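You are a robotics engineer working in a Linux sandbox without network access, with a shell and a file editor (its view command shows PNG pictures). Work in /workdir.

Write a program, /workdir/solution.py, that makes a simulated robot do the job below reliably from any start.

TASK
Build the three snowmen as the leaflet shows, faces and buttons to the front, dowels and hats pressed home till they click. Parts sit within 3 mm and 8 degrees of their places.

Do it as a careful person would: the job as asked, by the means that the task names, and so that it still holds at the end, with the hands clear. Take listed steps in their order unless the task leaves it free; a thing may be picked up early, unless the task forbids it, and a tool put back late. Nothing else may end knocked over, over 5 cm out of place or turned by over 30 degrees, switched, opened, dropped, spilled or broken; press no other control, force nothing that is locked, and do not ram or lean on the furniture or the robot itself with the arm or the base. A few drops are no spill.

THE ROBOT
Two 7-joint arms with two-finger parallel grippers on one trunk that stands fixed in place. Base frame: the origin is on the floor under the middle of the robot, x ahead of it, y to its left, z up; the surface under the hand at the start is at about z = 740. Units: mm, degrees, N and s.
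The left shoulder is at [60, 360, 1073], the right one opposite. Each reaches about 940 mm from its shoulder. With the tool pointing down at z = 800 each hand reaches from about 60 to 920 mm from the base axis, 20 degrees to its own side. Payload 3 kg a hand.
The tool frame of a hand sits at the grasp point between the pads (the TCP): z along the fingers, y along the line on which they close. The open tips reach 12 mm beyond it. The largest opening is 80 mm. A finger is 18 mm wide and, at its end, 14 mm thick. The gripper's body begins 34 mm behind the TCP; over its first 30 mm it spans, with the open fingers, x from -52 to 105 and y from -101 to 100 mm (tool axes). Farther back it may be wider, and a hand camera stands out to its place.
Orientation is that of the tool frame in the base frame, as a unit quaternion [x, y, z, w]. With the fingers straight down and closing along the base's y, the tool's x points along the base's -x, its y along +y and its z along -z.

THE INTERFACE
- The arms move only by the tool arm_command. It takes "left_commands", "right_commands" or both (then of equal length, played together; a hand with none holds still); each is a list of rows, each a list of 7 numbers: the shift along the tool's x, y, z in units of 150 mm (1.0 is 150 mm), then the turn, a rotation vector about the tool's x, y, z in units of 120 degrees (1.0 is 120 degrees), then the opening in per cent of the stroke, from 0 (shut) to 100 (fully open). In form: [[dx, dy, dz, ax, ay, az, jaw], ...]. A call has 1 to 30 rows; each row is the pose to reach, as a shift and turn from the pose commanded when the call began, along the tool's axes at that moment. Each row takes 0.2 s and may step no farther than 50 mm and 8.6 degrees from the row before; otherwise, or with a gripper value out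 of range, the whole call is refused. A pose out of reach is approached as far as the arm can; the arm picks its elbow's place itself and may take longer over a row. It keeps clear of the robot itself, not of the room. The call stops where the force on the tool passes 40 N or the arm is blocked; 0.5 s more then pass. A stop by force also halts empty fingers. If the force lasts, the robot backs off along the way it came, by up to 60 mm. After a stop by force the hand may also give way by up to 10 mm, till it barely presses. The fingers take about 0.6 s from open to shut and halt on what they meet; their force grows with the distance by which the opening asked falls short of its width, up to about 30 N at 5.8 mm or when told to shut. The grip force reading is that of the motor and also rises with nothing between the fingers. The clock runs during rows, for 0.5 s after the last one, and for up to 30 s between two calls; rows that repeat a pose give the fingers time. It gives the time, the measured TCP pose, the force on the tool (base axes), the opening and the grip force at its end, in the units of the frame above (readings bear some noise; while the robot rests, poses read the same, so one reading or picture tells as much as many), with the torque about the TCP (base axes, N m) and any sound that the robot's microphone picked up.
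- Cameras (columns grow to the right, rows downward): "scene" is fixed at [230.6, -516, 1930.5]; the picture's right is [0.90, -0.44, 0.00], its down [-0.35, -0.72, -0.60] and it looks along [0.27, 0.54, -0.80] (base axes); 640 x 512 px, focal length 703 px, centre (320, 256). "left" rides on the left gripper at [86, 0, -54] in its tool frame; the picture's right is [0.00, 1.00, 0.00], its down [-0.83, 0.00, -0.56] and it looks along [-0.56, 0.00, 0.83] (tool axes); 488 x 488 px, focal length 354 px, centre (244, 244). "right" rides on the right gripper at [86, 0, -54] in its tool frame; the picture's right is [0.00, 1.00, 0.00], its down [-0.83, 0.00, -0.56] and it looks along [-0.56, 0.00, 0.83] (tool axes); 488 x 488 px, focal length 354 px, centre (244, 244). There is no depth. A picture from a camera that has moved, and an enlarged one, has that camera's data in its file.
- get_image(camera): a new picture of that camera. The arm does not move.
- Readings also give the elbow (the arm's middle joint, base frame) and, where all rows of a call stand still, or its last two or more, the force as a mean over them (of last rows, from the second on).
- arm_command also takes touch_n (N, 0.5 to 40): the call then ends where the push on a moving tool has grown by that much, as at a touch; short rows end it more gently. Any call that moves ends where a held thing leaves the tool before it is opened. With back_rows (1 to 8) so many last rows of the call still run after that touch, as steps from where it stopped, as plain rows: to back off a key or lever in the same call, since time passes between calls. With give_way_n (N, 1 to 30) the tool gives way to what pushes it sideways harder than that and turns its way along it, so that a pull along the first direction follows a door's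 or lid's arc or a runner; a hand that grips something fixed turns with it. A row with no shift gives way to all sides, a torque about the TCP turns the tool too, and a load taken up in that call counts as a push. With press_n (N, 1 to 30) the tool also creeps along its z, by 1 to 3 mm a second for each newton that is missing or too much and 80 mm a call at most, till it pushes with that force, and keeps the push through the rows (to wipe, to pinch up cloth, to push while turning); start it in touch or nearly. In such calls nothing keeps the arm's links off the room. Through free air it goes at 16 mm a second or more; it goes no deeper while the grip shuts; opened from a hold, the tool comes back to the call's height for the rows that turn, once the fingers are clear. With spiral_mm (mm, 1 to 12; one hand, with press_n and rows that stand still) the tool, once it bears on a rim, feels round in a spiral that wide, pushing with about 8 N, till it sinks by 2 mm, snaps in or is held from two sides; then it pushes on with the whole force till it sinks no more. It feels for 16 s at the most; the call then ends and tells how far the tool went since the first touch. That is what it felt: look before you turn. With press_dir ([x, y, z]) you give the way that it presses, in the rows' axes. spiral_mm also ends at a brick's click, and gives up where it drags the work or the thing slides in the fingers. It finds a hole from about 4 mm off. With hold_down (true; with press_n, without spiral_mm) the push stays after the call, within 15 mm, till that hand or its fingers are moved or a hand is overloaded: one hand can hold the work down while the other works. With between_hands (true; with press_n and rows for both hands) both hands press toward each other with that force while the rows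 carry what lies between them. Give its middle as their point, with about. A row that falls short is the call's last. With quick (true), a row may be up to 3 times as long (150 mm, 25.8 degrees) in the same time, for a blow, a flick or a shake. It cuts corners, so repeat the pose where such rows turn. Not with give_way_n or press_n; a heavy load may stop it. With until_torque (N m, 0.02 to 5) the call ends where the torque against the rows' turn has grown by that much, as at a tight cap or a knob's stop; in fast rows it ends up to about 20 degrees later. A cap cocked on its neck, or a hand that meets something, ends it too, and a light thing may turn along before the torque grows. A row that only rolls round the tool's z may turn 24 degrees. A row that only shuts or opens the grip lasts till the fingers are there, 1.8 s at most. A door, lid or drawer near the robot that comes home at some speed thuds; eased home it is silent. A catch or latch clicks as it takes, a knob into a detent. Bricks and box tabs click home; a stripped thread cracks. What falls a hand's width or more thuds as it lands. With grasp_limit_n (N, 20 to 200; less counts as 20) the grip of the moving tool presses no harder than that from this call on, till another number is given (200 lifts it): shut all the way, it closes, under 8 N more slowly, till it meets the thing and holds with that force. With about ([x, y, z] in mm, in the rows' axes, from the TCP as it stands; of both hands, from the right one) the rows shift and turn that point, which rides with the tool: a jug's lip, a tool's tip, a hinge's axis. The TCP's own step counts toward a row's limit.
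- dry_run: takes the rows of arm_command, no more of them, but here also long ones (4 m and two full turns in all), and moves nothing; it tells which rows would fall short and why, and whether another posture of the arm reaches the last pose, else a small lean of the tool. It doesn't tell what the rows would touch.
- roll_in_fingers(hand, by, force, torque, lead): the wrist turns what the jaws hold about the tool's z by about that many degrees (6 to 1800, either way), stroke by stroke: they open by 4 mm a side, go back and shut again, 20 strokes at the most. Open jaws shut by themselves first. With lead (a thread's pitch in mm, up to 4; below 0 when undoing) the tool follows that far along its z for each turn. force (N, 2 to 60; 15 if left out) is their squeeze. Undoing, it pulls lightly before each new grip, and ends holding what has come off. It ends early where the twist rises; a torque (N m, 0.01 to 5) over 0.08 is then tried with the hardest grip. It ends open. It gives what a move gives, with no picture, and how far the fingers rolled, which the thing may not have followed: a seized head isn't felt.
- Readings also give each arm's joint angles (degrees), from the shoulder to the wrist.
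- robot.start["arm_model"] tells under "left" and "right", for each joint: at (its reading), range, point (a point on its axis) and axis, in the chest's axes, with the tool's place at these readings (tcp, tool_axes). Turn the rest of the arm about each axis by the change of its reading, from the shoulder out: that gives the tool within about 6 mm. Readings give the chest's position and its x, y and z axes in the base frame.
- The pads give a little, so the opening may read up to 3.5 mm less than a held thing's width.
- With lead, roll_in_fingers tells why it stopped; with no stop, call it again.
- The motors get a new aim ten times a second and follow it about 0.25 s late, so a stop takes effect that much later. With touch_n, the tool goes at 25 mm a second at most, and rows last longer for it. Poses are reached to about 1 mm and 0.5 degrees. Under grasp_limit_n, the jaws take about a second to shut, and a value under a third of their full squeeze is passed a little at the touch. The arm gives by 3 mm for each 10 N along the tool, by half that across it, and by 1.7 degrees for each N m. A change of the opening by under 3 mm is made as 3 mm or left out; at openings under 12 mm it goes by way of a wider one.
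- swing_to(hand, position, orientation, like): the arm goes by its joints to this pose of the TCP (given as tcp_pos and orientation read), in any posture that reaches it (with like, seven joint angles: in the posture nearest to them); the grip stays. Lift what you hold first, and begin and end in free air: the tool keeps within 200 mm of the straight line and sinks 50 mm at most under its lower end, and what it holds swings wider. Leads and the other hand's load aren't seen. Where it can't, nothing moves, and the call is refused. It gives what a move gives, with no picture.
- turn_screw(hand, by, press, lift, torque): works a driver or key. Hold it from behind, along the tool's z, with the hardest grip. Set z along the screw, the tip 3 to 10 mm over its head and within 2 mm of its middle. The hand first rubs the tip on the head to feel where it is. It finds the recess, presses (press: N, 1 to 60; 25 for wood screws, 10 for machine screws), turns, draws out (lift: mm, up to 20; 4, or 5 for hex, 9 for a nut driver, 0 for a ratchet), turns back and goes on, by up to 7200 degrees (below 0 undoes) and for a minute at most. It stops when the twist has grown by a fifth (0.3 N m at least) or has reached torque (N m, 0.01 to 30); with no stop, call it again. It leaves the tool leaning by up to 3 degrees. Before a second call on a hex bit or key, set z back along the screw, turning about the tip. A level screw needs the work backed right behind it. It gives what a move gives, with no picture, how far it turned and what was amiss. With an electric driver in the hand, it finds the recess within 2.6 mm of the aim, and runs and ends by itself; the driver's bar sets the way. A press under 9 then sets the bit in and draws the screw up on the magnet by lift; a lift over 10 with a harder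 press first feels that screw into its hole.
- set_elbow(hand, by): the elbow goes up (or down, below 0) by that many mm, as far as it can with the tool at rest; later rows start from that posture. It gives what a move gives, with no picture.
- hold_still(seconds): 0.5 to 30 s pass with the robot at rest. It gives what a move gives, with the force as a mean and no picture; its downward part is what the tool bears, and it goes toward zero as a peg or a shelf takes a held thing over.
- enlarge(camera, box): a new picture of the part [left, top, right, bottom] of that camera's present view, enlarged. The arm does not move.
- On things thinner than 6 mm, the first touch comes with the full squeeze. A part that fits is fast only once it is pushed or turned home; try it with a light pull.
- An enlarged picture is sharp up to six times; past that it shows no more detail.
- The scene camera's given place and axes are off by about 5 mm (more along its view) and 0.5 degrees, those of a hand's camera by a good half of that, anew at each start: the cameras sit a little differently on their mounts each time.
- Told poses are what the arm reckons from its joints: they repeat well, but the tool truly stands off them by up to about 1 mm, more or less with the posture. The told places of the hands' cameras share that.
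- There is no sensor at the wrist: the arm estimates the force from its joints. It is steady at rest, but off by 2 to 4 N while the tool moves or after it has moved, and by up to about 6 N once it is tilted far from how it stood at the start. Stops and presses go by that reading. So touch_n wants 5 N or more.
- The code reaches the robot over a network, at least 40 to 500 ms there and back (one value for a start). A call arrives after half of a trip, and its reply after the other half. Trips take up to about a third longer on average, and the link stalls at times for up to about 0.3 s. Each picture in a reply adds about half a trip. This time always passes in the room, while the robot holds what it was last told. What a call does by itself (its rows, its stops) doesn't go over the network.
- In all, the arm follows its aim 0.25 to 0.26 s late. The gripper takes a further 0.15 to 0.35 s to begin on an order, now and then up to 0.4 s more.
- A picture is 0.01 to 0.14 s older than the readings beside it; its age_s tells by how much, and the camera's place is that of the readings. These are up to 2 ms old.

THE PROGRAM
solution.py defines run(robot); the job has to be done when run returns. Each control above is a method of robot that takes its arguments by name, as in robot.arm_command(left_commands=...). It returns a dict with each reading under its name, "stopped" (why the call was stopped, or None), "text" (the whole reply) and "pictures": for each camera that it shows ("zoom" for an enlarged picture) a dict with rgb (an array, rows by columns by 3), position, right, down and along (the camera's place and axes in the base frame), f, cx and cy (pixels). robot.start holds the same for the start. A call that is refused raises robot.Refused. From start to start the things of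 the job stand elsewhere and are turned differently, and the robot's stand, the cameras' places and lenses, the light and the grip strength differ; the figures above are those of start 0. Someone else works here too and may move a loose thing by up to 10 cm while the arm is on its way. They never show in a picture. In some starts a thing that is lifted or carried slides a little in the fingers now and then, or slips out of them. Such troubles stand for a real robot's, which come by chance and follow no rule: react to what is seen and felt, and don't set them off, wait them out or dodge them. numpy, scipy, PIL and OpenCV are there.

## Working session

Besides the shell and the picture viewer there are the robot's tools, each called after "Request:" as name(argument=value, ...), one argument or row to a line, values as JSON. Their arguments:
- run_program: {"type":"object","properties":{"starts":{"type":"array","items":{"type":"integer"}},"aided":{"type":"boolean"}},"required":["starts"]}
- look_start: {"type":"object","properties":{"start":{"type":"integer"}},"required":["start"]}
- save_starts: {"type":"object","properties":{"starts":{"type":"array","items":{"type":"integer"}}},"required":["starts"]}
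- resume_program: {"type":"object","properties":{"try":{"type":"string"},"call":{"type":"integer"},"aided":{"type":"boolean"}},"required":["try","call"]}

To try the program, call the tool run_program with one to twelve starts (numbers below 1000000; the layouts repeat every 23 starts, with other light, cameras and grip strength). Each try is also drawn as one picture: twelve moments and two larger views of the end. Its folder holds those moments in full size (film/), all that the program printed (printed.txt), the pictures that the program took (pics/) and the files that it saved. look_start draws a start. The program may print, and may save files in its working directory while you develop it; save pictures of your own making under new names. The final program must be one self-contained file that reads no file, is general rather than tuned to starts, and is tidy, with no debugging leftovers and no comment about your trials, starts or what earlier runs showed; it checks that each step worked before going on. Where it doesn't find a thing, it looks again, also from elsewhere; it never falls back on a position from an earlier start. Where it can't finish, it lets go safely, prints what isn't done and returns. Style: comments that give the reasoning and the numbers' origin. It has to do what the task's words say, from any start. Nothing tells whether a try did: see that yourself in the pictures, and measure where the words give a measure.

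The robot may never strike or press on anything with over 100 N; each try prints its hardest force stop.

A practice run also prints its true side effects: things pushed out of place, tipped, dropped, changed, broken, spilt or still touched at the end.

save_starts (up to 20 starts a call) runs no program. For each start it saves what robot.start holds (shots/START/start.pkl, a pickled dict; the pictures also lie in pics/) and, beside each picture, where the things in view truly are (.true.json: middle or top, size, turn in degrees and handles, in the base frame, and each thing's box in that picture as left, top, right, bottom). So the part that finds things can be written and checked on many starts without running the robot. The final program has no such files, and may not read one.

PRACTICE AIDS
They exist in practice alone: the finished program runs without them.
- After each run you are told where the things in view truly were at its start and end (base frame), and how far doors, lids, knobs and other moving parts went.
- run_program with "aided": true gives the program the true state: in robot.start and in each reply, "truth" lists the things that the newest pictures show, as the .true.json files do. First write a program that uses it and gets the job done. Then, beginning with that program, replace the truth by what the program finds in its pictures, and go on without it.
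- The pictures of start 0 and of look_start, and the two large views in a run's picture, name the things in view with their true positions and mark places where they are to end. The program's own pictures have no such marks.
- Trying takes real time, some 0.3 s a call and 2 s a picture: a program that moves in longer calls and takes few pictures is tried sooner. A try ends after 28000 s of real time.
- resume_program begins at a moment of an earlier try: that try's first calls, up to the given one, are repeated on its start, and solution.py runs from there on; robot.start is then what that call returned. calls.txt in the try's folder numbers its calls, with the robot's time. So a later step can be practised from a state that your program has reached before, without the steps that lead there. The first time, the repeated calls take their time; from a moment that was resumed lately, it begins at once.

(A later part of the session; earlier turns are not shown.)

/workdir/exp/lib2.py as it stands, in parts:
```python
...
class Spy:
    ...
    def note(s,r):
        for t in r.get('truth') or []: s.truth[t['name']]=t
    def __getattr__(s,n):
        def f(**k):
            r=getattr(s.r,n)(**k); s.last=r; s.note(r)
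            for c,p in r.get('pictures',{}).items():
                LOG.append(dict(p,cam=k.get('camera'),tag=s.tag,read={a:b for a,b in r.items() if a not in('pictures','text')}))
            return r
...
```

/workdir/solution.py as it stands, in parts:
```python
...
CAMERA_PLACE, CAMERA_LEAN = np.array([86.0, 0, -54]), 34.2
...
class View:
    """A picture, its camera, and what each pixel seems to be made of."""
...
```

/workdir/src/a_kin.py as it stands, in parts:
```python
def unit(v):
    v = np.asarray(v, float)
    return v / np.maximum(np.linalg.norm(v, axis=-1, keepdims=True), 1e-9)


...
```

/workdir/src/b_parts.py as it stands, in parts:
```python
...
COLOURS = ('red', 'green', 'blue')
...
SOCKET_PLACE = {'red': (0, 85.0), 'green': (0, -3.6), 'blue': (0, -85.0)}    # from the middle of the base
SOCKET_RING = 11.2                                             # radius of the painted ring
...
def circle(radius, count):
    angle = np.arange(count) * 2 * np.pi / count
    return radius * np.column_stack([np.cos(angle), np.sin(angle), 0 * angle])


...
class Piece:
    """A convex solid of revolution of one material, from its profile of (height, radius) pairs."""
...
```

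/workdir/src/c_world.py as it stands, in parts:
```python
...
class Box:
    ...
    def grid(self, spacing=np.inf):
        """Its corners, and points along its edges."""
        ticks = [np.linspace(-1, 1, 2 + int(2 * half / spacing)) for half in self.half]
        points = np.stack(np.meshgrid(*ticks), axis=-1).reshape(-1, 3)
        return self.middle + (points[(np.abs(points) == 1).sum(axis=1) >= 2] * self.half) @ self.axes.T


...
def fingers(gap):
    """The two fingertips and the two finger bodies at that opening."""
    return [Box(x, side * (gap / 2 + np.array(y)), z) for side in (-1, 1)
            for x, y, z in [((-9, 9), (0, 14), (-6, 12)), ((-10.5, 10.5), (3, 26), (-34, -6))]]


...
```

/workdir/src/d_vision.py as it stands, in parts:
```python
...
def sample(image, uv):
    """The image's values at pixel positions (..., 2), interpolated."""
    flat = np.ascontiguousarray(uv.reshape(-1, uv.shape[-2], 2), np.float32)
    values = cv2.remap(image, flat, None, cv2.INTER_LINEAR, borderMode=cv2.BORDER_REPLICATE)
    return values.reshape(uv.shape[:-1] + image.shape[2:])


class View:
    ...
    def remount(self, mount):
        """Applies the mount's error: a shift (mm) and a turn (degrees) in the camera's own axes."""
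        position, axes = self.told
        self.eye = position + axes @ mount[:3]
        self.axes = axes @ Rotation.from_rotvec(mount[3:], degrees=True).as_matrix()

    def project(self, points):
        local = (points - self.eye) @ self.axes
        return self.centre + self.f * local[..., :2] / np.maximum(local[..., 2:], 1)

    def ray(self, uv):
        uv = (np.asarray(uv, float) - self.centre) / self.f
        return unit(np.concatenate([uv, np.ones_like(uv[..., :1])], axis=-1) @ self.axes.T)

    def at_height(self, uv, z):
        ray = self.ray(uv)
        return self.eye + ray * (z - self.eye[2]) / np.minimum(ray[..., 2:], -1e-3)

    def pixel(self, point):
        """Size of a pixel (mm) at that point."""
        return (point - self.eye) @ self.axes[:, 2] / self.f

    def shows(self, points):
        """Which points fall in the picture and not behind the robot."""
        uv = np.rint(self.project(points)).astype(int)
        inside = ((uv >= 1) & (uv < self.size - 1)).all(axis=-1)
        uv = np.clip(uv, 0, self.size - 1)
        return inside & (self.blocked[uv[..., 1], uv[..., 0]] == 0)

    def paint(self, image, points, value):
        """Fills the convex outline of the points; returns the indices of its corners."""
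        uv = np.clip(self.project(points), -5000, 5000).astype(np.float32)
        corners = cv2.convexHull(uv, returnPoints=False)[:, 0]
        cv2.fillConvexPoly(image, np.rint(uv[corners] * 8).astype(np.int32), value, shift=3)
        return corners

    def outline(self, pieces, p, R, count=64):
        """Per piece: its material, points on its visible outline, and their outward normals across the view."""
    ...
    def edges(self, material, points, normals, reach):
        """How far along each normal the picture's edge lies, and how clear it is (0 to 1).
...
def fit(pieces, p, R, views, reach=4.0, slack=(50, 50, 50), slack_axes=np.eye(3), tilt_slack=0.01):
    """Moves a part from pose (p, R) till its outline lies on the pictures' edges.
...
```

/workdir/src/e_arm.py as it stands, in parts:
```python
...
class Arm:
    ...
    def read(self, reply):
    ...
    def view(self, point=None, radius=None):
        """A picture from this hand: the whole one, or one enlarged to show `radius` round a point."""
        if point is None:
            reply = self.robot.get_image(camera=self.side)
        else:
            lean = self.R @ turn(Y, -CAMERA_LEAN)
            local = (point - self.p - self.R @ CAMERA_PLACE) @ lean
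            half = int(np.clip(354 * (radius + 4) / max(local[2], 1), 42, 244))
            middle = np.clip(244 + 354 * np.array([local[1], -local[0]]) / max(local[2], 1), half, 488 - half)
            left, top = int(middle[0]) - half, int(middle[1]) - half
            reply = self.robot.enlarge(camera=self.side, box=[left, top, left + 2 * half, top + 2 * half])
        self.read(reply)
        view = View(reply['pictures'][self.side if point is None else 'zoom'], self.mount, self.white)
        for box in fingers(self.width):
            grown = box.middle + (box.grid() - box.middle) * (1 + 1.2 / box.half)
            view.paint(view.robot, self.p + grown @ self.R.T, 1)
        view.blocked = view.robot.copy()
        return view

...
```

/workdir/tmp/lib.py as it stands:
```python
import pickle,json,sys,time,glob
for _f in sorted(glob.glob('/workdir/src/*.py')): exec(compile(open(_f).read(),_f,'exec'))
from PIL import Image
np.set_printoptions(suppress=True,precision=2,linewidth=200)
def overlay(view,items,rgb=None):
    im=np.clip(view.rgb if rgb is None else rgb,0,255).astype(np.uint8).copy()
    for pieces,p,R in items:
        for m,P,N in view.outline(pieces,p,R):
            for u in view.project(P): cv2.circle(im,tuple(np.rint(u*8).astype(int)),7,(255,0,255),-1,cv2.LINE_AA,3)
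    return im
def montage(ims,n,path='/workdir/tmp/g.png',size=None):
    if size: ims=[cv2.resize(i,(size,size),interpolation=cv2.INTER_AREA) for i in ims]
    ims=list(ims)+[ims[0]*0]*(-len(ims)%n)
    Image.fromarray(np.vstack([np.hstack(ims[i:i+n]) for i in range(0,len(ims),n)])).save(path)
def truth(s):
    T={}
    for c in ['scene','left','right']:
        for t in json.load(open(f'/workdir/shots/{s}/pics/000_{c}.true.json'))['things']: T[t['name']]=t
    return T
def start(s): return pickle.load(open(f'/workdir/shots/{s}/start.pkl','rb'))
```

```bash
cd /workdir && python3 - <<'E'
p='/workdir/src/e_arm.py'; s=open(p).read()
s=s.replace("""        self.read(reply)
        view = View(reply['pictures'][self.side if point is None else 'zoom'], self.mount, self.white)
""","""        return self.seen(reply['pictures'][self.side if point is None else 'zoom'])

    def seen(self, picture):
        \"\"\"The camera is placed by the tool's reading, so that the arm's own small errors cancel in a grasp.\"\"\"
        view = View(dict(picture, position=self.p + self.R @ CAMERA_PLACE), self.mount, self.white)
""");open(p,'w').write(s)
p='/workdir/exp/lib2.py'; s=open(p).read()
s=s.replace("s.last=r; s.note(r)","s.last=r if 'left_tcp_pos' in r else s.last; s.note(r)").replace("read={a:b for a,b in r.items()","truth=r.get('truth'),read={a:b for a,b in s.last.items()");open(p,'w').write(s)
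E
cat src/*.py exp/lib2.py exp/e4.py > solution.py && python3 -c "import solution"
```

```text
(no output)
```

Request:
run_program(
  starts=[0],
  aided=true,
)

```text
start 0: the program ran to its end; ended at 186 s after 98 calls; force stops 0; side effects: none; picture: runs/009_start0/film.png
truly, at the start (base frame, mm): red buttoned ball middle [660.0, 556.0, 774.0], turned -52.0 degrees; red buttoned belly middle [511.0, 280.0, 769.0], turned 79.0 degrees; red scarf ring middle [745.0, 176.0, 760.0], turned -90.0 degrees; red cheeked head middle [634.0, 403.0, 765.0], turned 162.0 degrees; green buttoned ball middle [526.0, 444.0, 770.0], turned -106.0 degrees; green buttoned belly middle [762.0, 634.0, 757.0], turned 167.0 degrees; green scarf ring middle [745.0, 106.0, 760.0], turned -90.0 degrees; green cheeked head middle [636.0, 662.0, 754.0], turned -156.0 degrees; blue buttoned ball middle [681.0, 326.0, 767.0], turned -167.0 degrees; blue buttoned belly middle [704.0, 382.0, 764.0], turned -13.0 degrees; blue scarf ring middle [745.0, 246.0, 760.0], turned -90.0 degrees; blue cheeked head middle [551.0, 378.0, 761.0], turned -53.0 degrees; red tipped dowel middle [745.0, -144.0, 830.0], turned -90.0 degrees; red banded hat middle [615.0, -184.0, 762.0], turned -90.0 degrees; green tipped dowel middle [745.0, -204.0, 822.0], turned -90.0 degrees; green banded hat middle [595.0, -34.0, 761.0], turned -90.0 degrees
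truly, at the end (base frame, mm): red buttoned ball middle [660.0, 556.0, 774.0], turned -52.0 degrees; red buttoned belly middle [511.0, 280.0, 769.0], turned 79.0 degrees; red scarf ring middle [745.0, 176.0, 760.0], turned -90.0 degrees; red cheeked head middle [634.0, 403.0, 765.0], turned 162.0 degrees; green buttoned ball middle [526.0, 444.0, 770.0], turned -106.0 degrees; green buttoned belly middle [762.0, 634.0, 757.0], turned 167.0 degrees; green scarf ring middle [745.0, 106.0, 760.0], turned -90.0 degrees; green cheeked head middle [636.0, 662.0, 754.0], turned -156.0 degrees; blue buttoned ball middle [681.0, 326.0, 767.0], turned -167.0 degrees; blue scarf ring middle [745.0, 246.0, 760.0], turned -90.0 degrees; blue cheeked head middle [551.0, 378.0, 761.0], turned -53.0 degrees; red tipped dowel middle [601.0, 262.0, 832.0], turned -54.0 degrees; red banded hat middle [615.0, -184.0, 762.0], turned -90.0 degrees; green tipped dowel middle [601.0, 173.0, 823.0], turned -56.0 degrees; green banded hat middle [595.0, -34.0, 761.0], turned -90.0 degrees; blue tipped dowel middle [599.0, 28.0, 775.0], turned -6.0 degrees
pull t 95.9 [601.7  96.  864.8] F [ 2.5  0.9 10.5] w 7.5 []
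{'red tipped dowel': ([745.0, -144.0, 830.0], [753.0, 908.0], 0), 'green tipped dowel': ([745.0, -204.0, 822.0], [753.0, 890.0], 0), 'blue tipped dowel': ([598.0, 28.0, 775.0], [767.0, 782.0], 88)}
grip t 107.2 [ 744.9 -144.6  892.9] F [0.4 1.9 1.1] w 7.2 []
lift t 108.2 [ 744.8 -144.4  937.8] F [ 1.7  1.5 -1. ] w 7.2 []
over t 111.4 [599.5 260.8 915.1] F [-0.5  1.2 -0.3] w 7.2 []
touch t 114.8 [599.8 261.1 903.1] F [1.1 2.1 1.2] w 7.2 ["stopped in row 11 (right hand): the force on the tool changed by as much as was asked; the commanded pose now lies on the row's line, as far along as the tool got"]
spiral t 132.9 [598.8 261.9 895.7] F [0.9 0.9 1.7] w 7.4 ['the right tool went since the first touch: [-1.0, 0.7, -5.4]', 'heard: snap', 'stopped in row 4 (right hand): it sank and bears again, or is held from two sides; the commanded pose is now the measured one']
press20 t 135.0 [598.6 263.1 893.8] F [ 0.4 -0.5 19.7] w 7.4 []
press28 t 137.0 [599.6 263.5 893.3] F [ 0.9 -0.5 27.5] w 7.4 []
rest t 138.5 [599.7 263.5 893.2] F [ 1.1 -0.4 27.4] w 7.4 []
pull t 140.2 [599.9 263.4 893.2] F [ 1.5  0.3 22. ] w 7.4 []
{'red tipped dowel': ([600.0, 262.0, 832.0], [755.0, 909.0], 1), 'green tipped dowel': ([745.0, -204.0, 822.0], [753.0, 890.0], 0), 'blue tipped dowel': ([598.0, 28.0, 775.0], [767.0, 782.0], 88)}
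grip t 149.9 [ 744.8 -204.3  875.2] F [1.2 2.2 0.8] w 7.4 []
lift t 151.0 [ 744.8 -204.3  919.9] F [-0.6  1.  -0.6] w 7.4 []
over t 154.0 [599.4 172.  896.6] F [0.2 1.7 1.5] w 7.4 []
touch t 157.4 [599.5 172.  884.4] F [0.4 0.6 0.1] w 7.4 ["stopped in row 11 (right hand): the force on the tool changed by as much as was asked; the commanded pose now lies on the row's line, as far along as the tool got"]
spiral t 174.8 [601.4 173.7 876.8] F [-1.5 -0.7  0.4] w 7.4 ['the right tool went since the first touch: [1.0, 1.0, -6.1]', 'heard: snap', 'stopped in row 4 (right hand): it sank and bears again, or is held from two sides; the commanded pose is now the measured one']
press20 t 176.8 [602.3 176.  875.2] F [-2.3 -2.1 19.4] w 7.7 []
press28 t 178.9 [602.6 176.3 873.9] F [-2.  -2.  27.4] w 7.7 []
rest t 180.3 [603.4 177.  873.6] F [-2.9 -2.1 26.7] w 7.8 []
pull t 182.1 [602.6 176.3 873.7] F [-2.1 -1.3 21.3] w 7.7 []
{'red tipped dowel': ([601.0, 262.0, 832.0], [755.0, 910.0], 1), 'green tipped dowel': ([601.0, 173.0, 823.0], [755.0, 892.0], 1), 'blue tipped dowel': ([599.0, 28.0, 775.0], [767.0, 782.0], 88)}
```

```bash
cd /workdir; head -22 runs/009_start0/printed.txt | cut -c1-330; cat > tmp/t7.py <<'E'
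exec(open('/workdir/tmp/lib.py').read())
L=pickle.load(open('runs/009_start0/log.pkl','rb'))
print([(i,l['tag']) for i,l in enumerate(L)])
montage([l['rgb'] for l in L[16:28]],5,size=380)
E
python3 tmp/t7.py
```

```text
NO POSTURE [612.1 640.5 886.9] [inf inf]
grip t 64.6 [745.1 -84.  858.8] F [0.2 1.2 1.7] w 7.4 []
lift t 65.6 [744.9 -84.2 904.3] F [ 0.4  0.9 -0.4] w 7.4 []
over t 68.5 [599.7  90.7 881.2] F [ 0.2  0.5 -0.4] w 7.4 []
touch t 71.1 [600.1  91.1 874.6] F [-0.2  0.1  0.7] w 7.4 ["stopped in row 8 (right hand): the force on the tool changed by as much as was asked; the commanded pose now lies on the row's line, as far along as the tool got"]
spiral t 88.7 [600.5  94.7 873.1] F [-1.4 -1.3  7.4] w 7.4 ['the right tool went since the first touch: [0.0, 3.4, -1.7]']
press20 t 90.7 [602.2  96.5 872.7] F [-0.9 -1.1 20.8] w 7.4 []
press28 t 92.7 [603.1  97.8 872.4] F [ 1.3 -0.2 23.9] w 7.5 []
rest t 94.2 [601.8  96.1 864.8] F [ 1.9  0.4 16.2] w 7.5 []
pull t 95.9 [601.7  96.  864.8] F [ 2.5  0.9 10.5] w 7.5 []
{'red tipped dowel': ([745.0, -144.0, 830.0], [753.0, 908.0], 0), 'green tipped dowel': ([745.0, -204.0, 822.0], [753.0, 890.0], 0), 'blue tipped dowel': ([598.0, 28.0, 775.0], [767.0, 782.0], 88)}
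grip t 107.2 [ 744.9 -144.6  892.9] F [0.4 1.9 1.1] w 7.2 []
lift t 108.2 [ 744.8 -144.4  937.8] F [ 1.7  1.5 -1. ] w 7.2 []
over t 111.4 [599.5 260.8 915.1] F [-0.5  1.2 -0.3] w 7.2 []
touch t 114.8 [599.8 261.1 903.1] F [1.1 2.1 1.2] w 7.2 ["stopped in row 11 (right hand): the force on the tool changed by as much as was asked; the commanded pose now lies on the row's line, as far along as the tool got"]
spiral t 132.9 [598.8 261.9 895.7] F [0.9 0.9 1.7] w 7.4 ['the right tool went since the first touch: [-1.0, 0.7, -5.4]', 'heard: snap', 'stopped in row 4 (right hand): it sank and bears again, or is held from two sides; the commanded pose is now the measured one']
press20 t 135.0 [598.6 263.1 893.8] F [ 0.4 -0.5 19.7] w 7.4 []
press28 t 137.0 [599.6 263.5 893.3] F [ 0.9 -0.5 27.5] w 7.4 []
rest t 138.5 [599.7 263.5 893.2] F [ 1.1 -0.4 27.4] w 7.4 []
pull t 140.2 [599.9 263.4 893.2] F [ 1.5  0.3 22. ] w 7.4 []
{'red tipped dowel': ([600.0, 262.0, 832.0], [755.0, 909.0], 1), 'green tipped dowel': ([745.0, -204.0, 822.0], [753.0, 890.0], 0), 'blue tipped dowel': ([598.0, 28.0, 775.0], [767.0, 782.0], 88)}
grip t 149.9 [ 744.8 -204.3  875.2] F [1.2 2.2 0.8] w 7.4 []
[(0, 'cal'), (1, 'cal'), (2, 'cal'), (3, 'cal'), (4, 'cal'), (5, 'cal'), (6, 'wall'), (7, 'cloth'), (8, 'cloth'), (9, 'cloth'), (10, 'cal'), (11, 'cal'), (12, 'cal'), (13, 'cal'), (14, 'rack'), (15, 'dowel blue'), (16, 'dowel blue'), (17, 'dowel blue'), (18, 'dowel blue'), (19, 'dowel blue'), (20, 'dowel blue'), (21, 'dowel red'), (22, 'dowel red'), (23, 'dowel red'), (24, 'dowel red'), (25, 'dowel red'), (26, 'dowel red'), (27, 'dowel green'), (28, 'dowel green'), (29, 'dowel green'), (30, 'dowel green'), (31, 'dowel green'), (32, 'dowel green')]
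```

View /workdir/tmp/g.png

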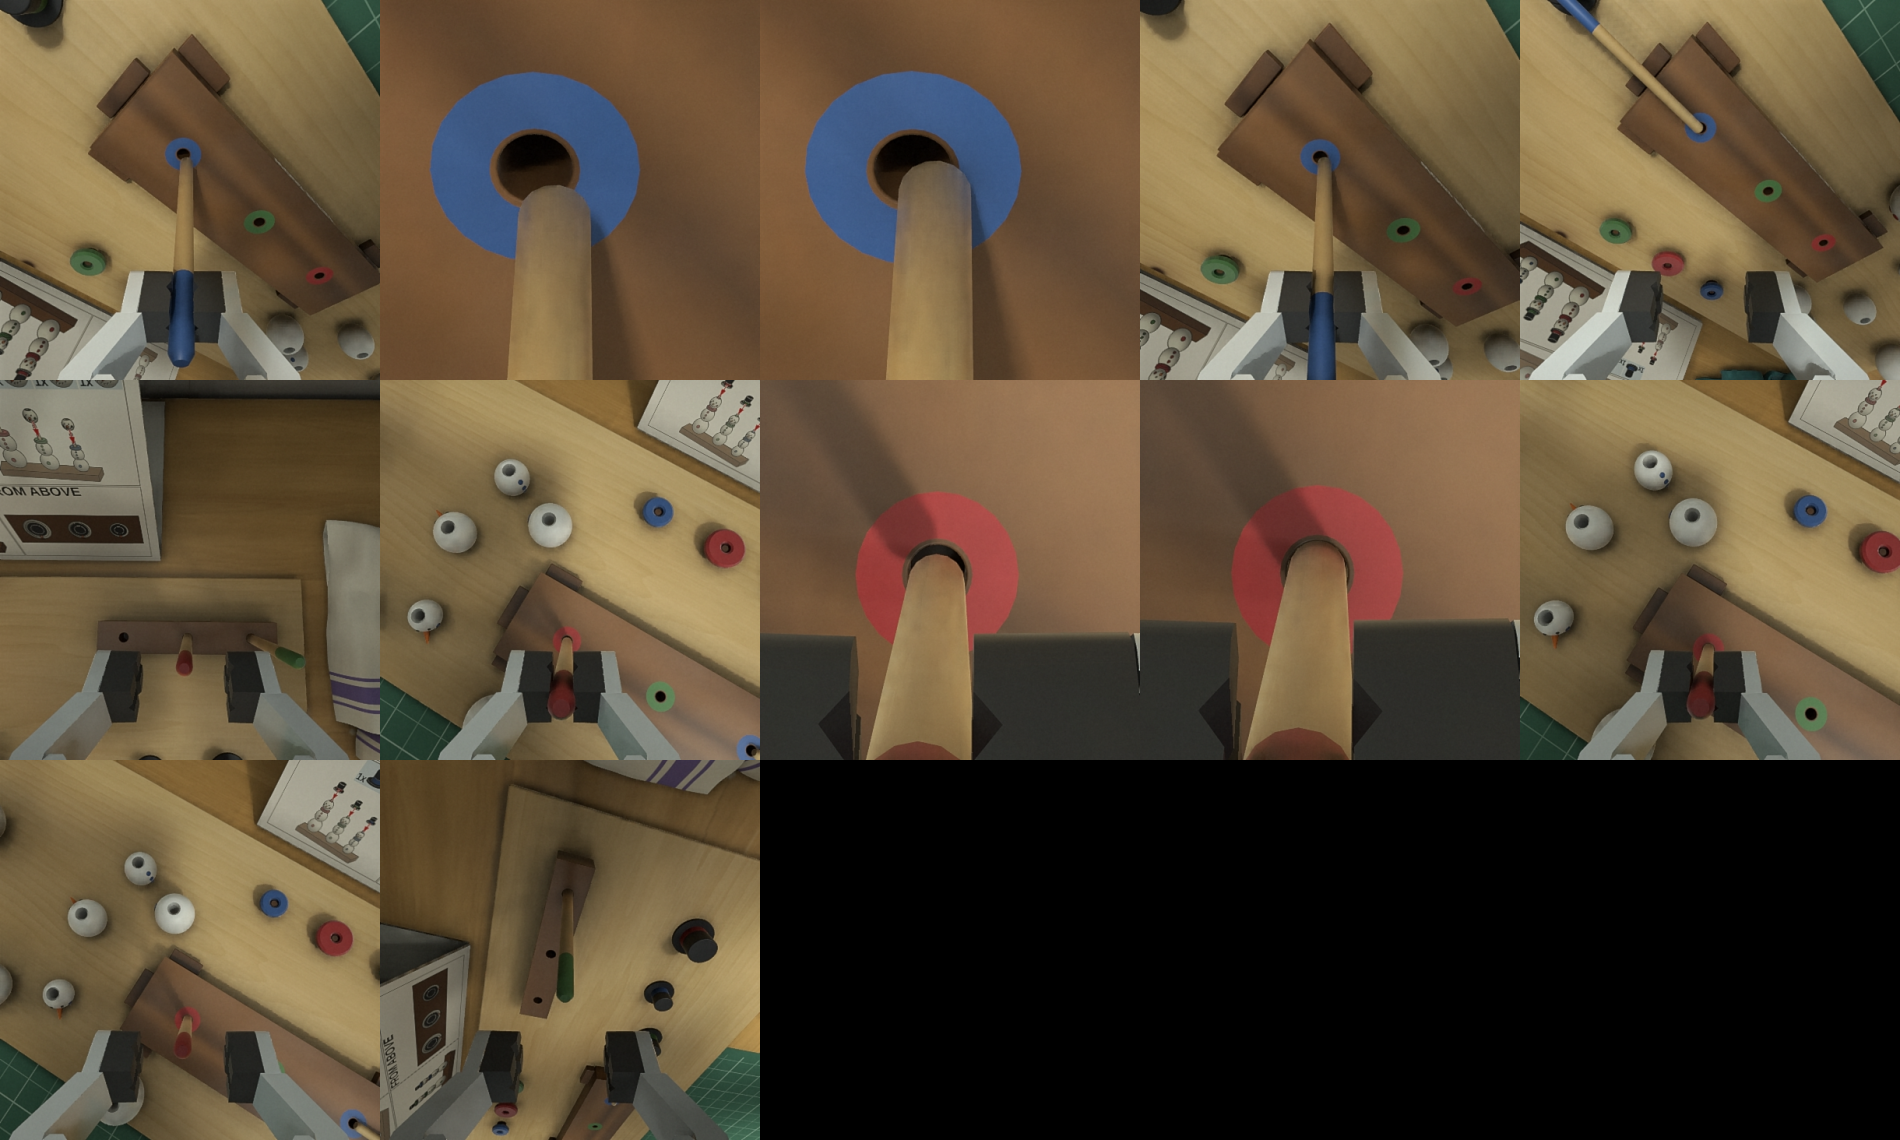

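```bash
cd /workdir
cat >> tmp/lib.py <<'E'
def logview(l,mount=np.zeros(6),white=np.full(3,185.)):
    h=l['cam'];r=l['read'];p=np.array(r[h+'_tcp_pos']);R=Rotation.from_quat(r[h+'_orientation']).as_matrix()
    v=View(dict(l,position=p+R@CAMERA_PLACE),mount,white)
    for box in fingers(r[h+'_grip_width']):
        v.paint(v.robot,p+(box.middle+(box.grid()-box.middle)*(1+1.2/box.half))@R.T,1)
    v.blocked=v.robot.copy();v.tool=p,R
    return v
E
cat > tmp/t8.py <<'E'
exec(open('/workdir/tmp/lib.py').read())
L=pickle.load(open('runs/009_start0/log.pkl','rb'))
S0={c:np.array([600+SOCKET_PLACE[c][0],176+SOCKET_PLACE[c][1],770]) for c in COLOURS}
for h,idx in(('left',range(6)),('right',range(10,14))):
    obs=[]
    for i in idx:
        v=logview(L[i])
        for k,c in enumerate(COLOURS):
            pc=[Piece(c,[(0,SOCKET_RING),(0.01,SOCKET_RING)])]
            p,R,sup=fit(pc,S0[c],np.eye(3),[v],reach=8,slack=(20,20,.01))
            if sup>.7 and v.shows(p+circle(12,8)).all():
                m,P,N=next(v.outline(pc,p,R));o,cl=v.edges(m,P,N,1.)
                obs.append((v,k,v.project(p),np.median(o)))
    print(h,len(obs))
    for free in (1,0):
        def res(x):
            out=[]
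            for v,k,uv,_ in obs:
                v.remount(x[:6]);S=x[6:15].reshape(3,3)[k].copy();S[2]=x[8]
                out+=list((v.project(S)-uv)*v.pixel(S)/.2)
            P=x[6:15].reshape(3,3)
            return np.r_[out,x[:3]/3,x[3:6]/.3,x[[11,14]]-770,(P[0,1]-P[2,1]-170)*(0 if free else 30)]
        r=least_squares(res,np.r_[np.zeros(6),np.ravel(list(S0.values()))]);print(r.x,'rms',r.fun[:-9].std().round(2)*.2);print('   sd',np.sqrt(np.diag(np.linalg.inv(r.jac.T@r.jac))))
    print([round(o[3],2) for o in obs])
ims=[L[i]['rgb'] for i in (6,7,8,9)];montage(ims,4)
E
python3 tmp/t8.py
```

```text
left 18
[ -0.03   0.96  -8.34  -0.32  -0.08   0.38 600.74 261.79 769.38 600.07 171.72 770.   599.46  88.8  770.  ] rms 0.37400000000000005
   sd [0.19 0.19 0.42 0.04 0.04 0.09 0.17 0.18 0.13 0.1  0.1  1.   0.16 0.17 1.  ]
[ -0.08   1.05  -4.73  -0.3   -0.09   0.34 600.78 260.27 769.65 600.19 171.73 770.   599.62  90.24 770.  ] rms 0.49800000000000005
   sd [0.19 0.19 0.19 0.04 0.04 0.09 0.16 0.08 0.12 0.1  0.1  1.   0.16 0.08 1.  ]
[np.float64(0.08), np.float64(0.06), np.float64(0.08), np.float64(0.43), np.float64(0.51), np.float64(0.5), np.float64(0.32), np.float64(0.42), np.float64(0.42), np.float64(0.32), np.float64(0.25), np.float64(0.23), np.float64(0.22), np.float64(0.2), np.float64(0.19), np.float64(0.28), np.float64(0.29), np.float64(0.29)]
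right 0
[  0.    0.    0.    0.    0.    0.  600.  261.  770.  600.  172.4 770.  600.   91.  770. ] rms nan
numpy/_core/_methods.py:222: RuntimeWarning: Degrees of freedom <= 0 for slice
  ret = _var(a, axis=axis, dtype=dtype, out=out, ddof=ddof,
numpy/_core/_methods.py:180: RuntimeWarning: invalid value encountered in divide
  arrmean = um.true_divide(arrmean, div, out=arrmean,
numpy/_core/_methods.py:214: RuntimeWarning: invalid value encountered in scalar divide
  ret = ret.dtype.type(ret / rcount)
Traceback (most recent call last):
  File "/workdir/tmp/t8.py", line 23, in <module>
    r=least_squares(res,np.r_[np.zeros(6),np.ravel(list(S0.values()))]);print(r.x,'rms',r.fun[:-9].std().round(2)*.2);print('   sd',np.sqrt(np.diag(np.linalg.inv(r.jac.T@r.jac))))
                                                                                                                                                    ~~~~~~~~~~~~~^^^^^^^^^^^^^^^
numpy.linalg.LinAlgError: Singular matrix
```

View /workdir/tmp/g.png

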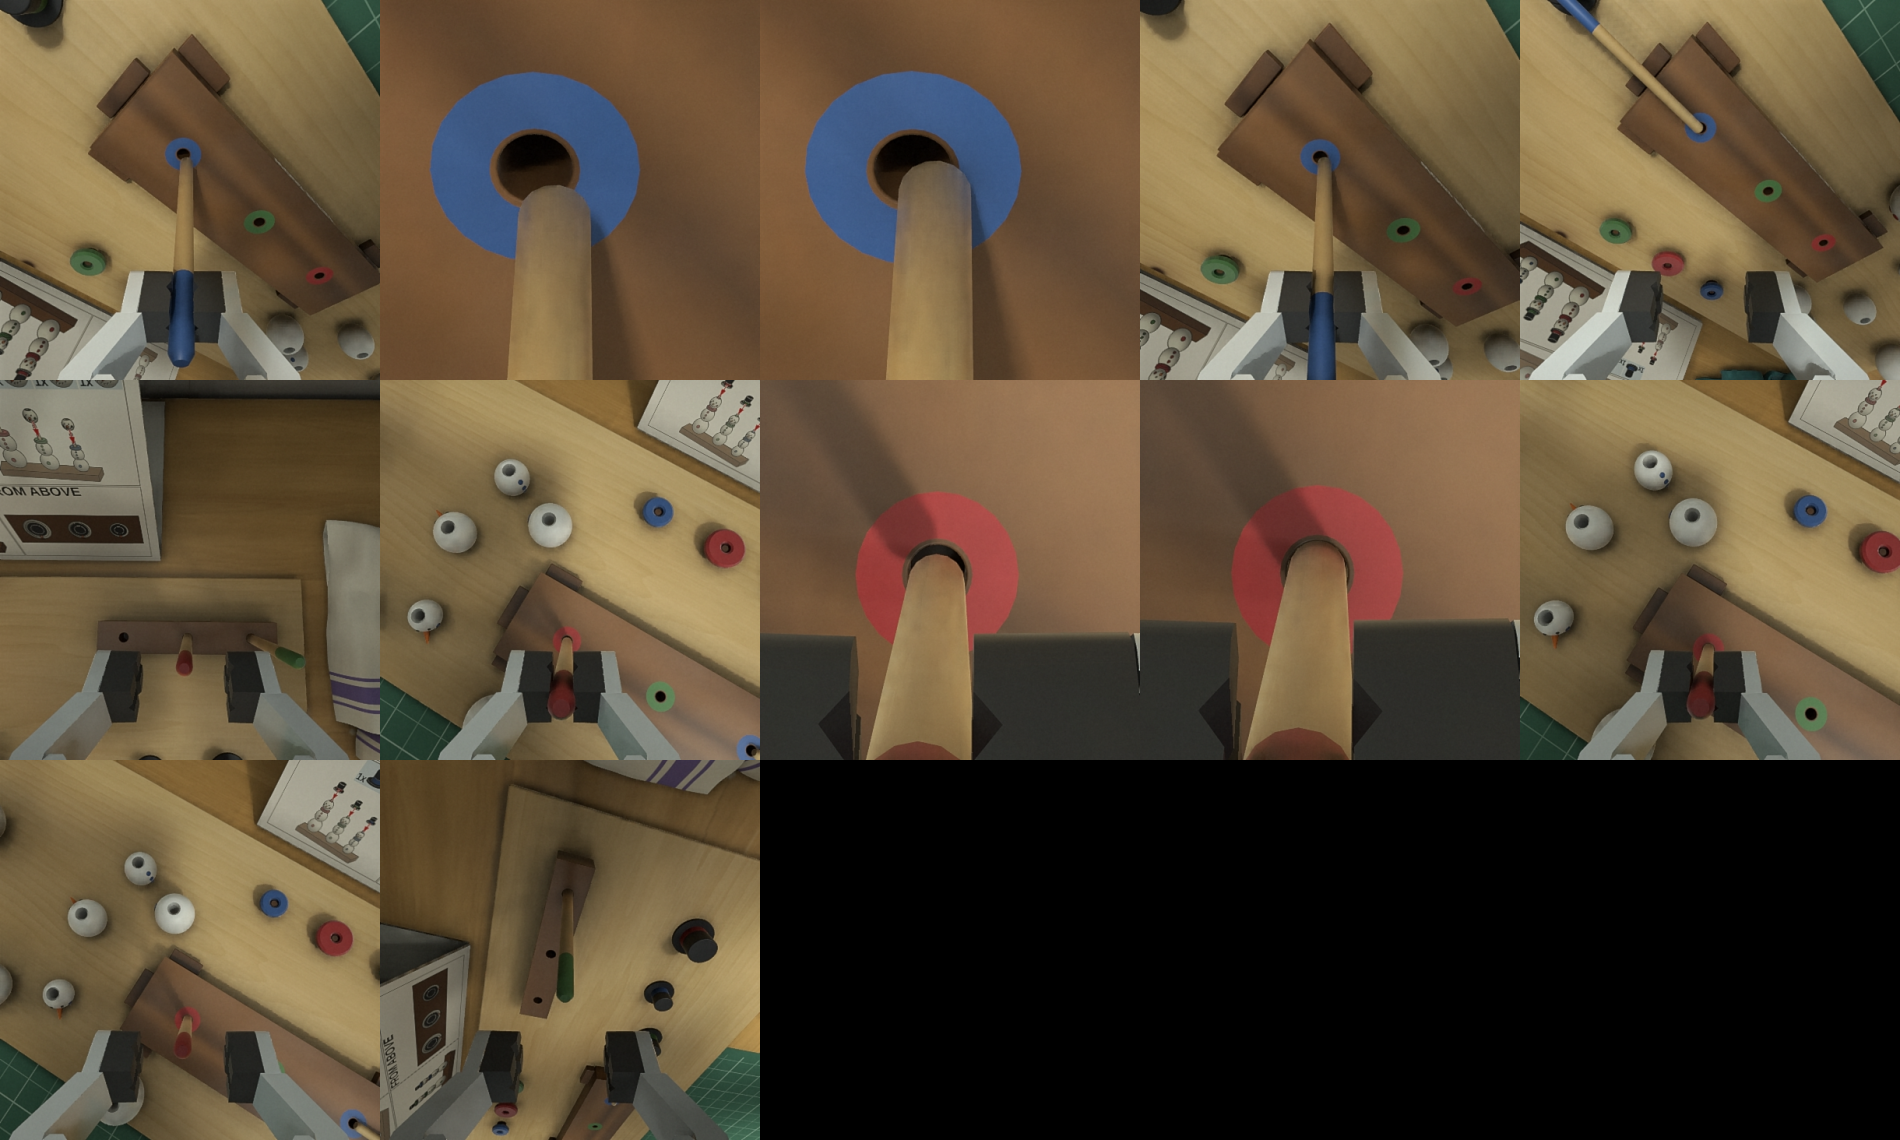

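```bash
cd /workdir && cat > tmp/t8.py <<'E'
exec(open('/workdir/tmp/lib.py').read())
L=pickle.load(open('runs/009_start0/log.pkl','rb'))
S0={c:np.array([600+SOCKET_PLACE[c][0],176+SOCKET_PLACE[c][1],770]) for c in COLOURS}
W={'left':np.array([173,171,163.]),'right':np.array([180,192,191.])}
for h,idx in(('left',range(6)),('right',range(10,14))):
  for told in (0,1):
    obs=[]
    for i in idx:
        v=logview(L[i],white=W[h])
        if told: print(L[i]['position']-v.told[0],end=''); v.told=(np.array(L[i]['position']),v.told[1]);v.remount(np.zeros(6))
        for k,c in enumerate(COLOURS):
            pc=[Piece(c,[(0,11.5),(0.01,11.5)])]
            p,R,sup=fit(pc,S0[c],np.eye(3),[v],reach=8,slack=(20,20,.01))
            if sup<.7: print('low',i,c,round(sup,2),p)
            if sup>.4 and v.shows(p+circle(12,8)).all():
                m,P,N=next(v.outline(pc,p,R));o,cl=v.edges(m,P,N,1.)
                obs.append((v,k,v.project(p),np.median(o)))
    print(h,told,len(obs))
    def res(x):
        out=[]
        for v,k,uv,_ in obs:
            v.remount(x[:6]);S=x[6:15].reshape(3,3)[k].copy();S[2]=x[8]
            out+=list((v.project(S)-uv)*v.pixel(S)/.2)
        return np.r_[out,x[:3]/3,x[3:6]/.3,x[[11,14]]-770]
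    if obs:
      r=least_squares(res,np.r_[np.zeros(6),np.ravel(list(S0.values()))]);print(r.x,'rms',r.fun[:-8].std().round(2)*.2)
ims=[L[i]['rgb'] for i in (6,7,8,9,10,11,12,14)];montage(ims,4)
E
python3 tmp/t8.py
```

```text
left 0 18
[ -0.01   1.12  -8.55  -0.3   -0.08   0.39 600.75 261.85 769.64 600.08 171.75 770.   599.49  88.79 770.  ] rms 0.34800000000000003
[0.8  0.18 0.1 ][ 1.4  -0.15  0.01][0.64 0.18 0.16][0.55 0.05 0.19][0.76 0.64 0.45][0.55 0.5  0.44]left 1 18
[  0.03   1.34  -7.83  -0.2   -0.04   0.23 601.33 262.04 769.7  600.9  172.14 770.   600.55  89.34 770.  ] rms 0.25
low 10 red 0.66 [599.75 259.09 770.  ]
low 12 green 0.69 [602.02 170.82 770.  ]
low 12 blue 0.53 [601.74  87.1  770.  ]
right 0 12
[  2.76   0.77   1.59   0.25  -0.12  -0.24 599.93 261.11 769.18 599.79 171.   770.   599.62  88.   770.  ] rms 0.11000000000000001
[-1.33 -0.77  0.18]low 10 red 0.64 [598.54 258.42 770.  ]
[-0.69 -0.89  0.29][-0.23 -1.59 -0.04]low 12 green 0.69 [601.79 169.2  770.  ]
low 12 blue 0.53 [601.51  85.5  770.  ]
[-0.68 -1.08 -0.03]right 1 12
[  2.46   1.9    2.68   0.46  -0.05  -0.3  599.54 260.14 768.72 599.53 170.14 770.   599.48  87.21 770.  ] rms 0.084
```

View /workdir/tmp/g.png

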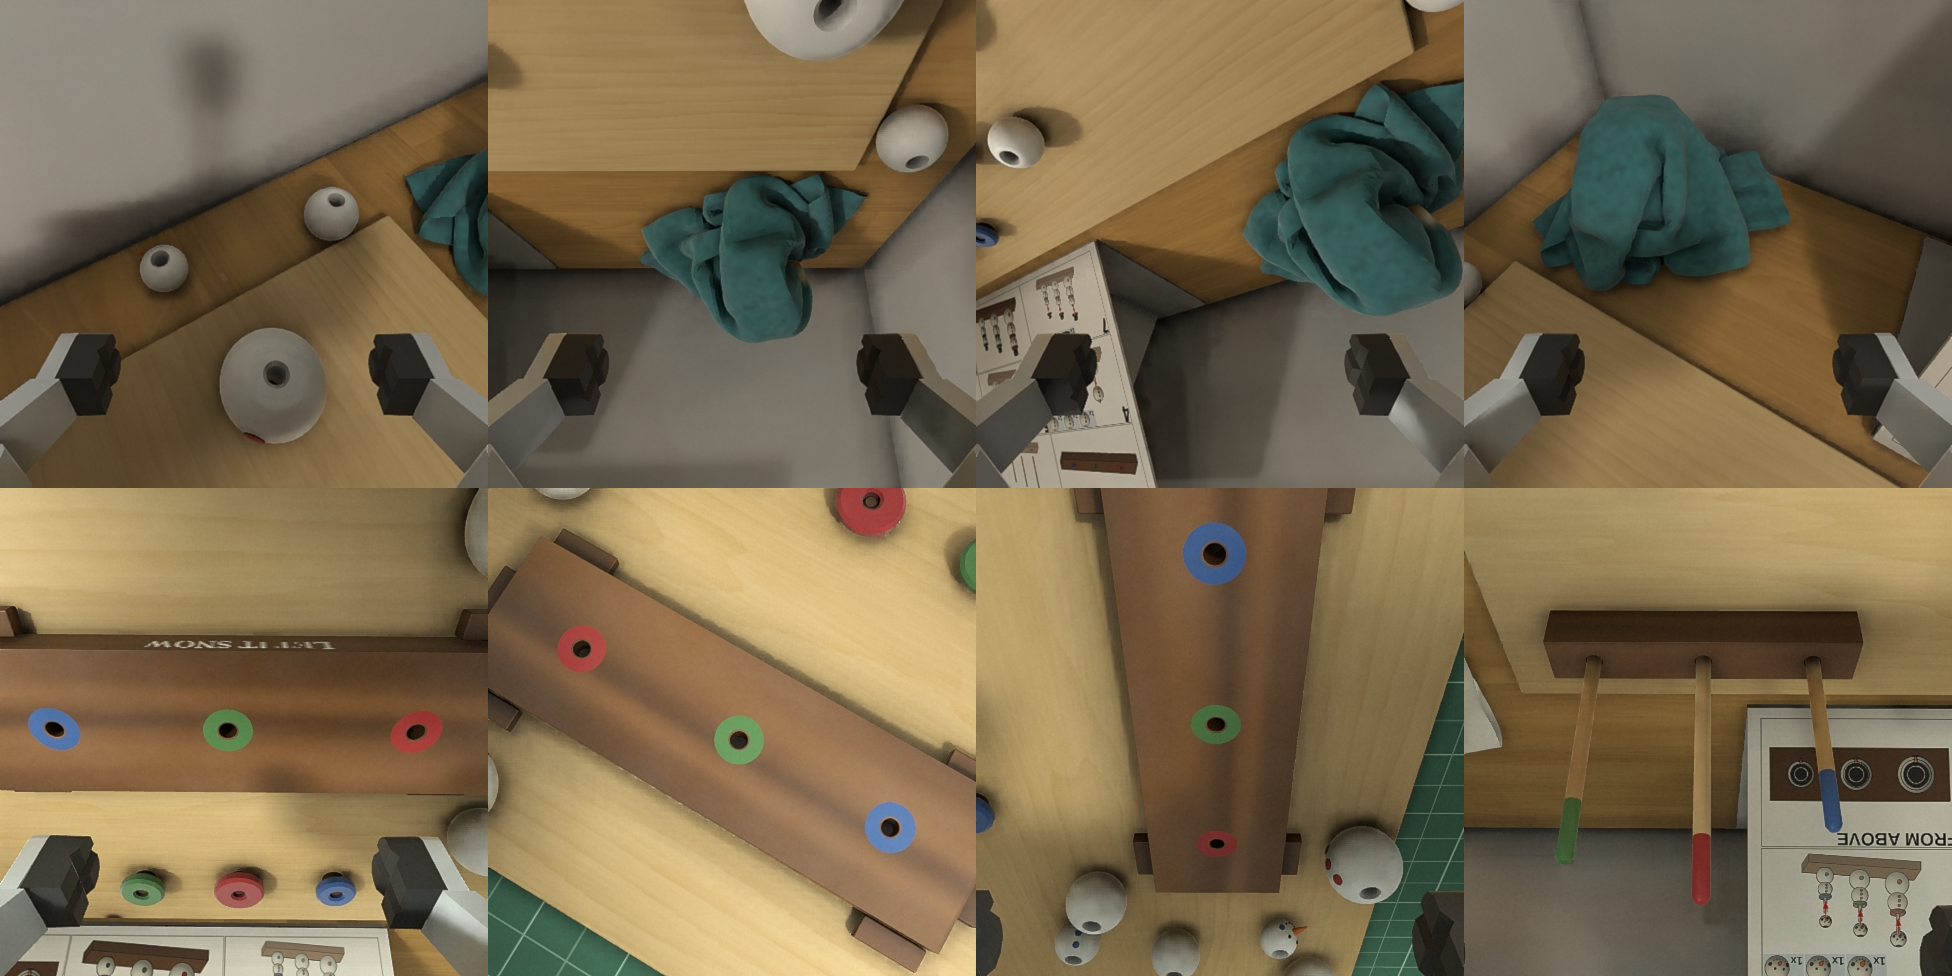

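```bash
cd /workdir && cat > tmp/t9.py <<'E'
exec(open('/workdir/tmp/lib.py').read())
L=pickle.load(open('runs/009_start0/log.pkl','rb'))
m=np.array([-0.01,1.12,-8.55,-0.3,-0.08,0.39]);W=np.array([173,171,163.]);o=np.array([600,175.5,0])
V={i:logview(L[i],m,W) for i in (6,7,8,9)}
print('table edge',V[6].at_height(np.array([[0,305],[250,192],[488,85.]]),740)-o)
print('back edge',V[7].at_height(np.array([[100,268],[340,268.]]),740)-o)
A=[];B=[]
for i,pts in((7,[(381,275),(400,370),(417,455)]),(9,[(119,2),(130,50),(140,93)])):
    for d in V[i].ray(np.array(pts,float)):
        n=unit(np.array([-d[1],d[0]]));A.append(n);B.append(n@V[i].eye[:2])
print('corner',np.linalg.lstsq(np.array(A),np.array(B),rcond=None)[0]-o[:2])
print('board',V[6].at_height(np.array([[388,215.]]),749)-o,V[7].at_height(np.array([[367,170.]]),749)-o)
print('leaflet foot',V[8].at_height(np.array([[122,241.]]),740)-o)
xs,ys,zs=np.arange(200,441,15),np.arange(230,501,15),np.arange(742,900,5)
G=np.stack(np.meshgrid(xs,ys,zs,indexing='ij'),-1).reshape(-1,3)+o;ok=np.ones(len(G),bool)
for i,v in V.items():
    uv=v.project(G);ins=v.shows(G);ok&=~ins|(sample(cv2.dilate(v.share['mat']+v.share['black'],np.ones((3,3))),uv[None])[0]>.4)
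H=(ok.reshape(len(xs),len(ys),len(zs))*(zs-740)).max(2);print('   ',ys)
for x,h in zip(xs,H):print(x,h)
# tones
for i,W in((10,[180,192,191.]),(12,[180,192,191.]),(0,[173,171,163.])):
    v=logview(L[i],white=np.array(W))
    for c in COLOURS:
        for off in((0,8,0),(0,20,0)):
            P=np.array([600,176+SOCKET_PLACE[c][1],770.])+off;x=np.log(sample(v.rgb,v.project(P)[None,None])[0,0]+2);print(i,c,off[1],np.array([x[0]-x[1],x[2]-x[1],np.exp(x[1])]),end='|')
        print()
E
python3 tmp/t9.py
```

```text
table edge [[-71.31 522.05 740.  ]
 [128.28 517.86 740.  ]
 [405.21 511.42 740.  ]]
back edge [[420.07 165.73 740.  ]
 [430.07 477.62 740.  ]]
corner [448.28 538.92]
board [[203.57 439.25 749.  ]] [[205.31 441.25 749.  ]]
leaflet foot [[230.41 128.35 740.  ]]
    [230 245 260 275 290 305 320 335 350 365 380 395 410 425 440 455 470 485 500]
200 [  0   0 157 157   0   0   0 107 122  87 127 112   0 157 157 157 157 157 157]
215 [  0 157 157 147   0   0  87 107 122 107  92  57  32 157 157 157 157 157 157]
230 [  0 157 157   0   0   0  87 102 117 107  92  77  62  47 157 157 157 157 157]
245 [157 157 132   0   0  67  87 102 117 117  92  77  62  47 157 157 157 157 157]
260 [  0 132   0   0  42  72  82  97 117 117 107  82  57  42  32 157 157 157 157]
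275 [  0 102   0   0  47  67  77  97 112 117 117 112  72  47  27  12 157 157 157]
290 [  0   0   0  22  62  62  77  92 107 112 112 112  92  57  32  12   0   0 157]
305 [  0   0   0  27  57  57  72  92 107 112 112 107  97  52  47   7   0   0   0]
320 [  0   0   0  47  52  57  67  92 102 112 107 107 102  82  27  47  47   0   0]
335 [  0   0   0  42  42  52  67  87 102 107 107 102 102  82  22  42  37   0 157]
350 [  0   0  42  42  37  52  62  87  97 107  97  97  92  87  17  37 157 157 157]
365 [  0   0  22  37  37  47  62  62  77  87  92  92  87  82   7  32  32 157 157]
380 [  0   0   7  32  32  42  57  52  57  67  82  82  77  72  57  27  27 157 157]
395 [  0  27  27  27  27  42  42  42  37  47  57  72  72  67  57  22  22 157 157]
410 [ 17  22  22  17  17  32  32  27  27  27  37  52  57  57  52  17  17 137 157]
425 [  7  12  12   7   2  12  17  17  17  12  17  32  42  47  42  12  12  12 157]
440 [  0   0   2   0   0   0   7   2   2   0   0  12  22  32  37  32   7   7 157]
10 red 8 [ 1.02 -0.07 64.66]|10 red 20 [ 0.35 -0.35 77.06]|
10 green 8 [ -0.1   -0.5  124.21]|10 green 20 [ 0.39 -0.45 79.99]|
10 blue 8 [  0.34  -0.33 111.05]|10 blue 20 [  0.37  -0.36 105.39]|
12 red 8 [ 0.87 -0.09 49.4 ]|12 red 20 [ 0.3  -0.26 59.09]|
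12 green 8 [ -0.33  -0.53 107.4 ]|12 green 20 [ 0.37 -0.37 64.16]|
12 blue 8 [-0.15  0.32 93.46]|12 blue 20 [ 0.34 -0.33 79.71]|
0 red 8 [ 0.48 -0.29 78.38]|0 red 20 [ 0.33 -0.32 84.63]|
0 green 8 [ -0.32  -0.5  100.44]|0 green 20 [ 0.37 -0.41 61.52]|
0 blue 8 [-0.19  0.34 89.32]|0 blue 20 [ 0.3  -0.32 83.1 ]|
```

```bash
cd /workdir && cat > tmp/t10.py <<'E'
exec(open('/workdir/tmp/lib.py').read())
L=pickle.load(open('runs/009_start0/log.pkl','rb'))
for i,c,p in((12,'blue',[601.7,87.1,770]),(10,'red',[599.75,259.1,770])):
    v=logview(L[i],white=np.array([180,192,191.]));pc=[Piece(c,[(0,11.5),(0.01,11.5)])]
    m,P,N=next(v.outline(pc,np.array(p),np.eye(3)));o,cl=v.edges(m,P,N,1.);print(v.pixel(P[0]),o[::2],cl[::2])
E
python3 tmp/t10.py
```

```text
0.3809381306397897 [ 0.51  0.53  0.57  0.79  0.83  0.86  0.88  0.85  0.85  0.85  0.85  0.83  0.78  0.57  0.72  0.55  0.5   0.34  0.2   0.2   0.05  0.02  0.01 -0.05 -0.05  0.   -0.02  0.03  0.13  0.18  0.21  0.4 ] [1. 1. 1. 1. 1. 1. 1. 1. 1. 1. 1. 1. 1. 1. 1. 1. 1. 1. 1. 1. 1. 1. 1. 1. 1. 1. 1. 1. 1. 1. 1. 1.]
0.476281075202813 [ 0.61  0.65  0.68  0.71  0.73  0.73  0.95  0.93  0.72  0.72  0.94  0.92  0.93  0.7   0.65  0.53  0.41  0.33  0.27  0.18  0.1   0.07 -0.02 -0.04 -0.11 -0.05  0.05  0.07  0.1   0.15  0.35  0.49] [1. 1. 1. 1. 1. 1. 1. 1. 1. 1. 1. 1. 1. 1. 1. 1. 1. 1. 1. 1. 1. 1. 1. 1. 1. 1. 1. 1. 1. 1. 1. 1.]
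```

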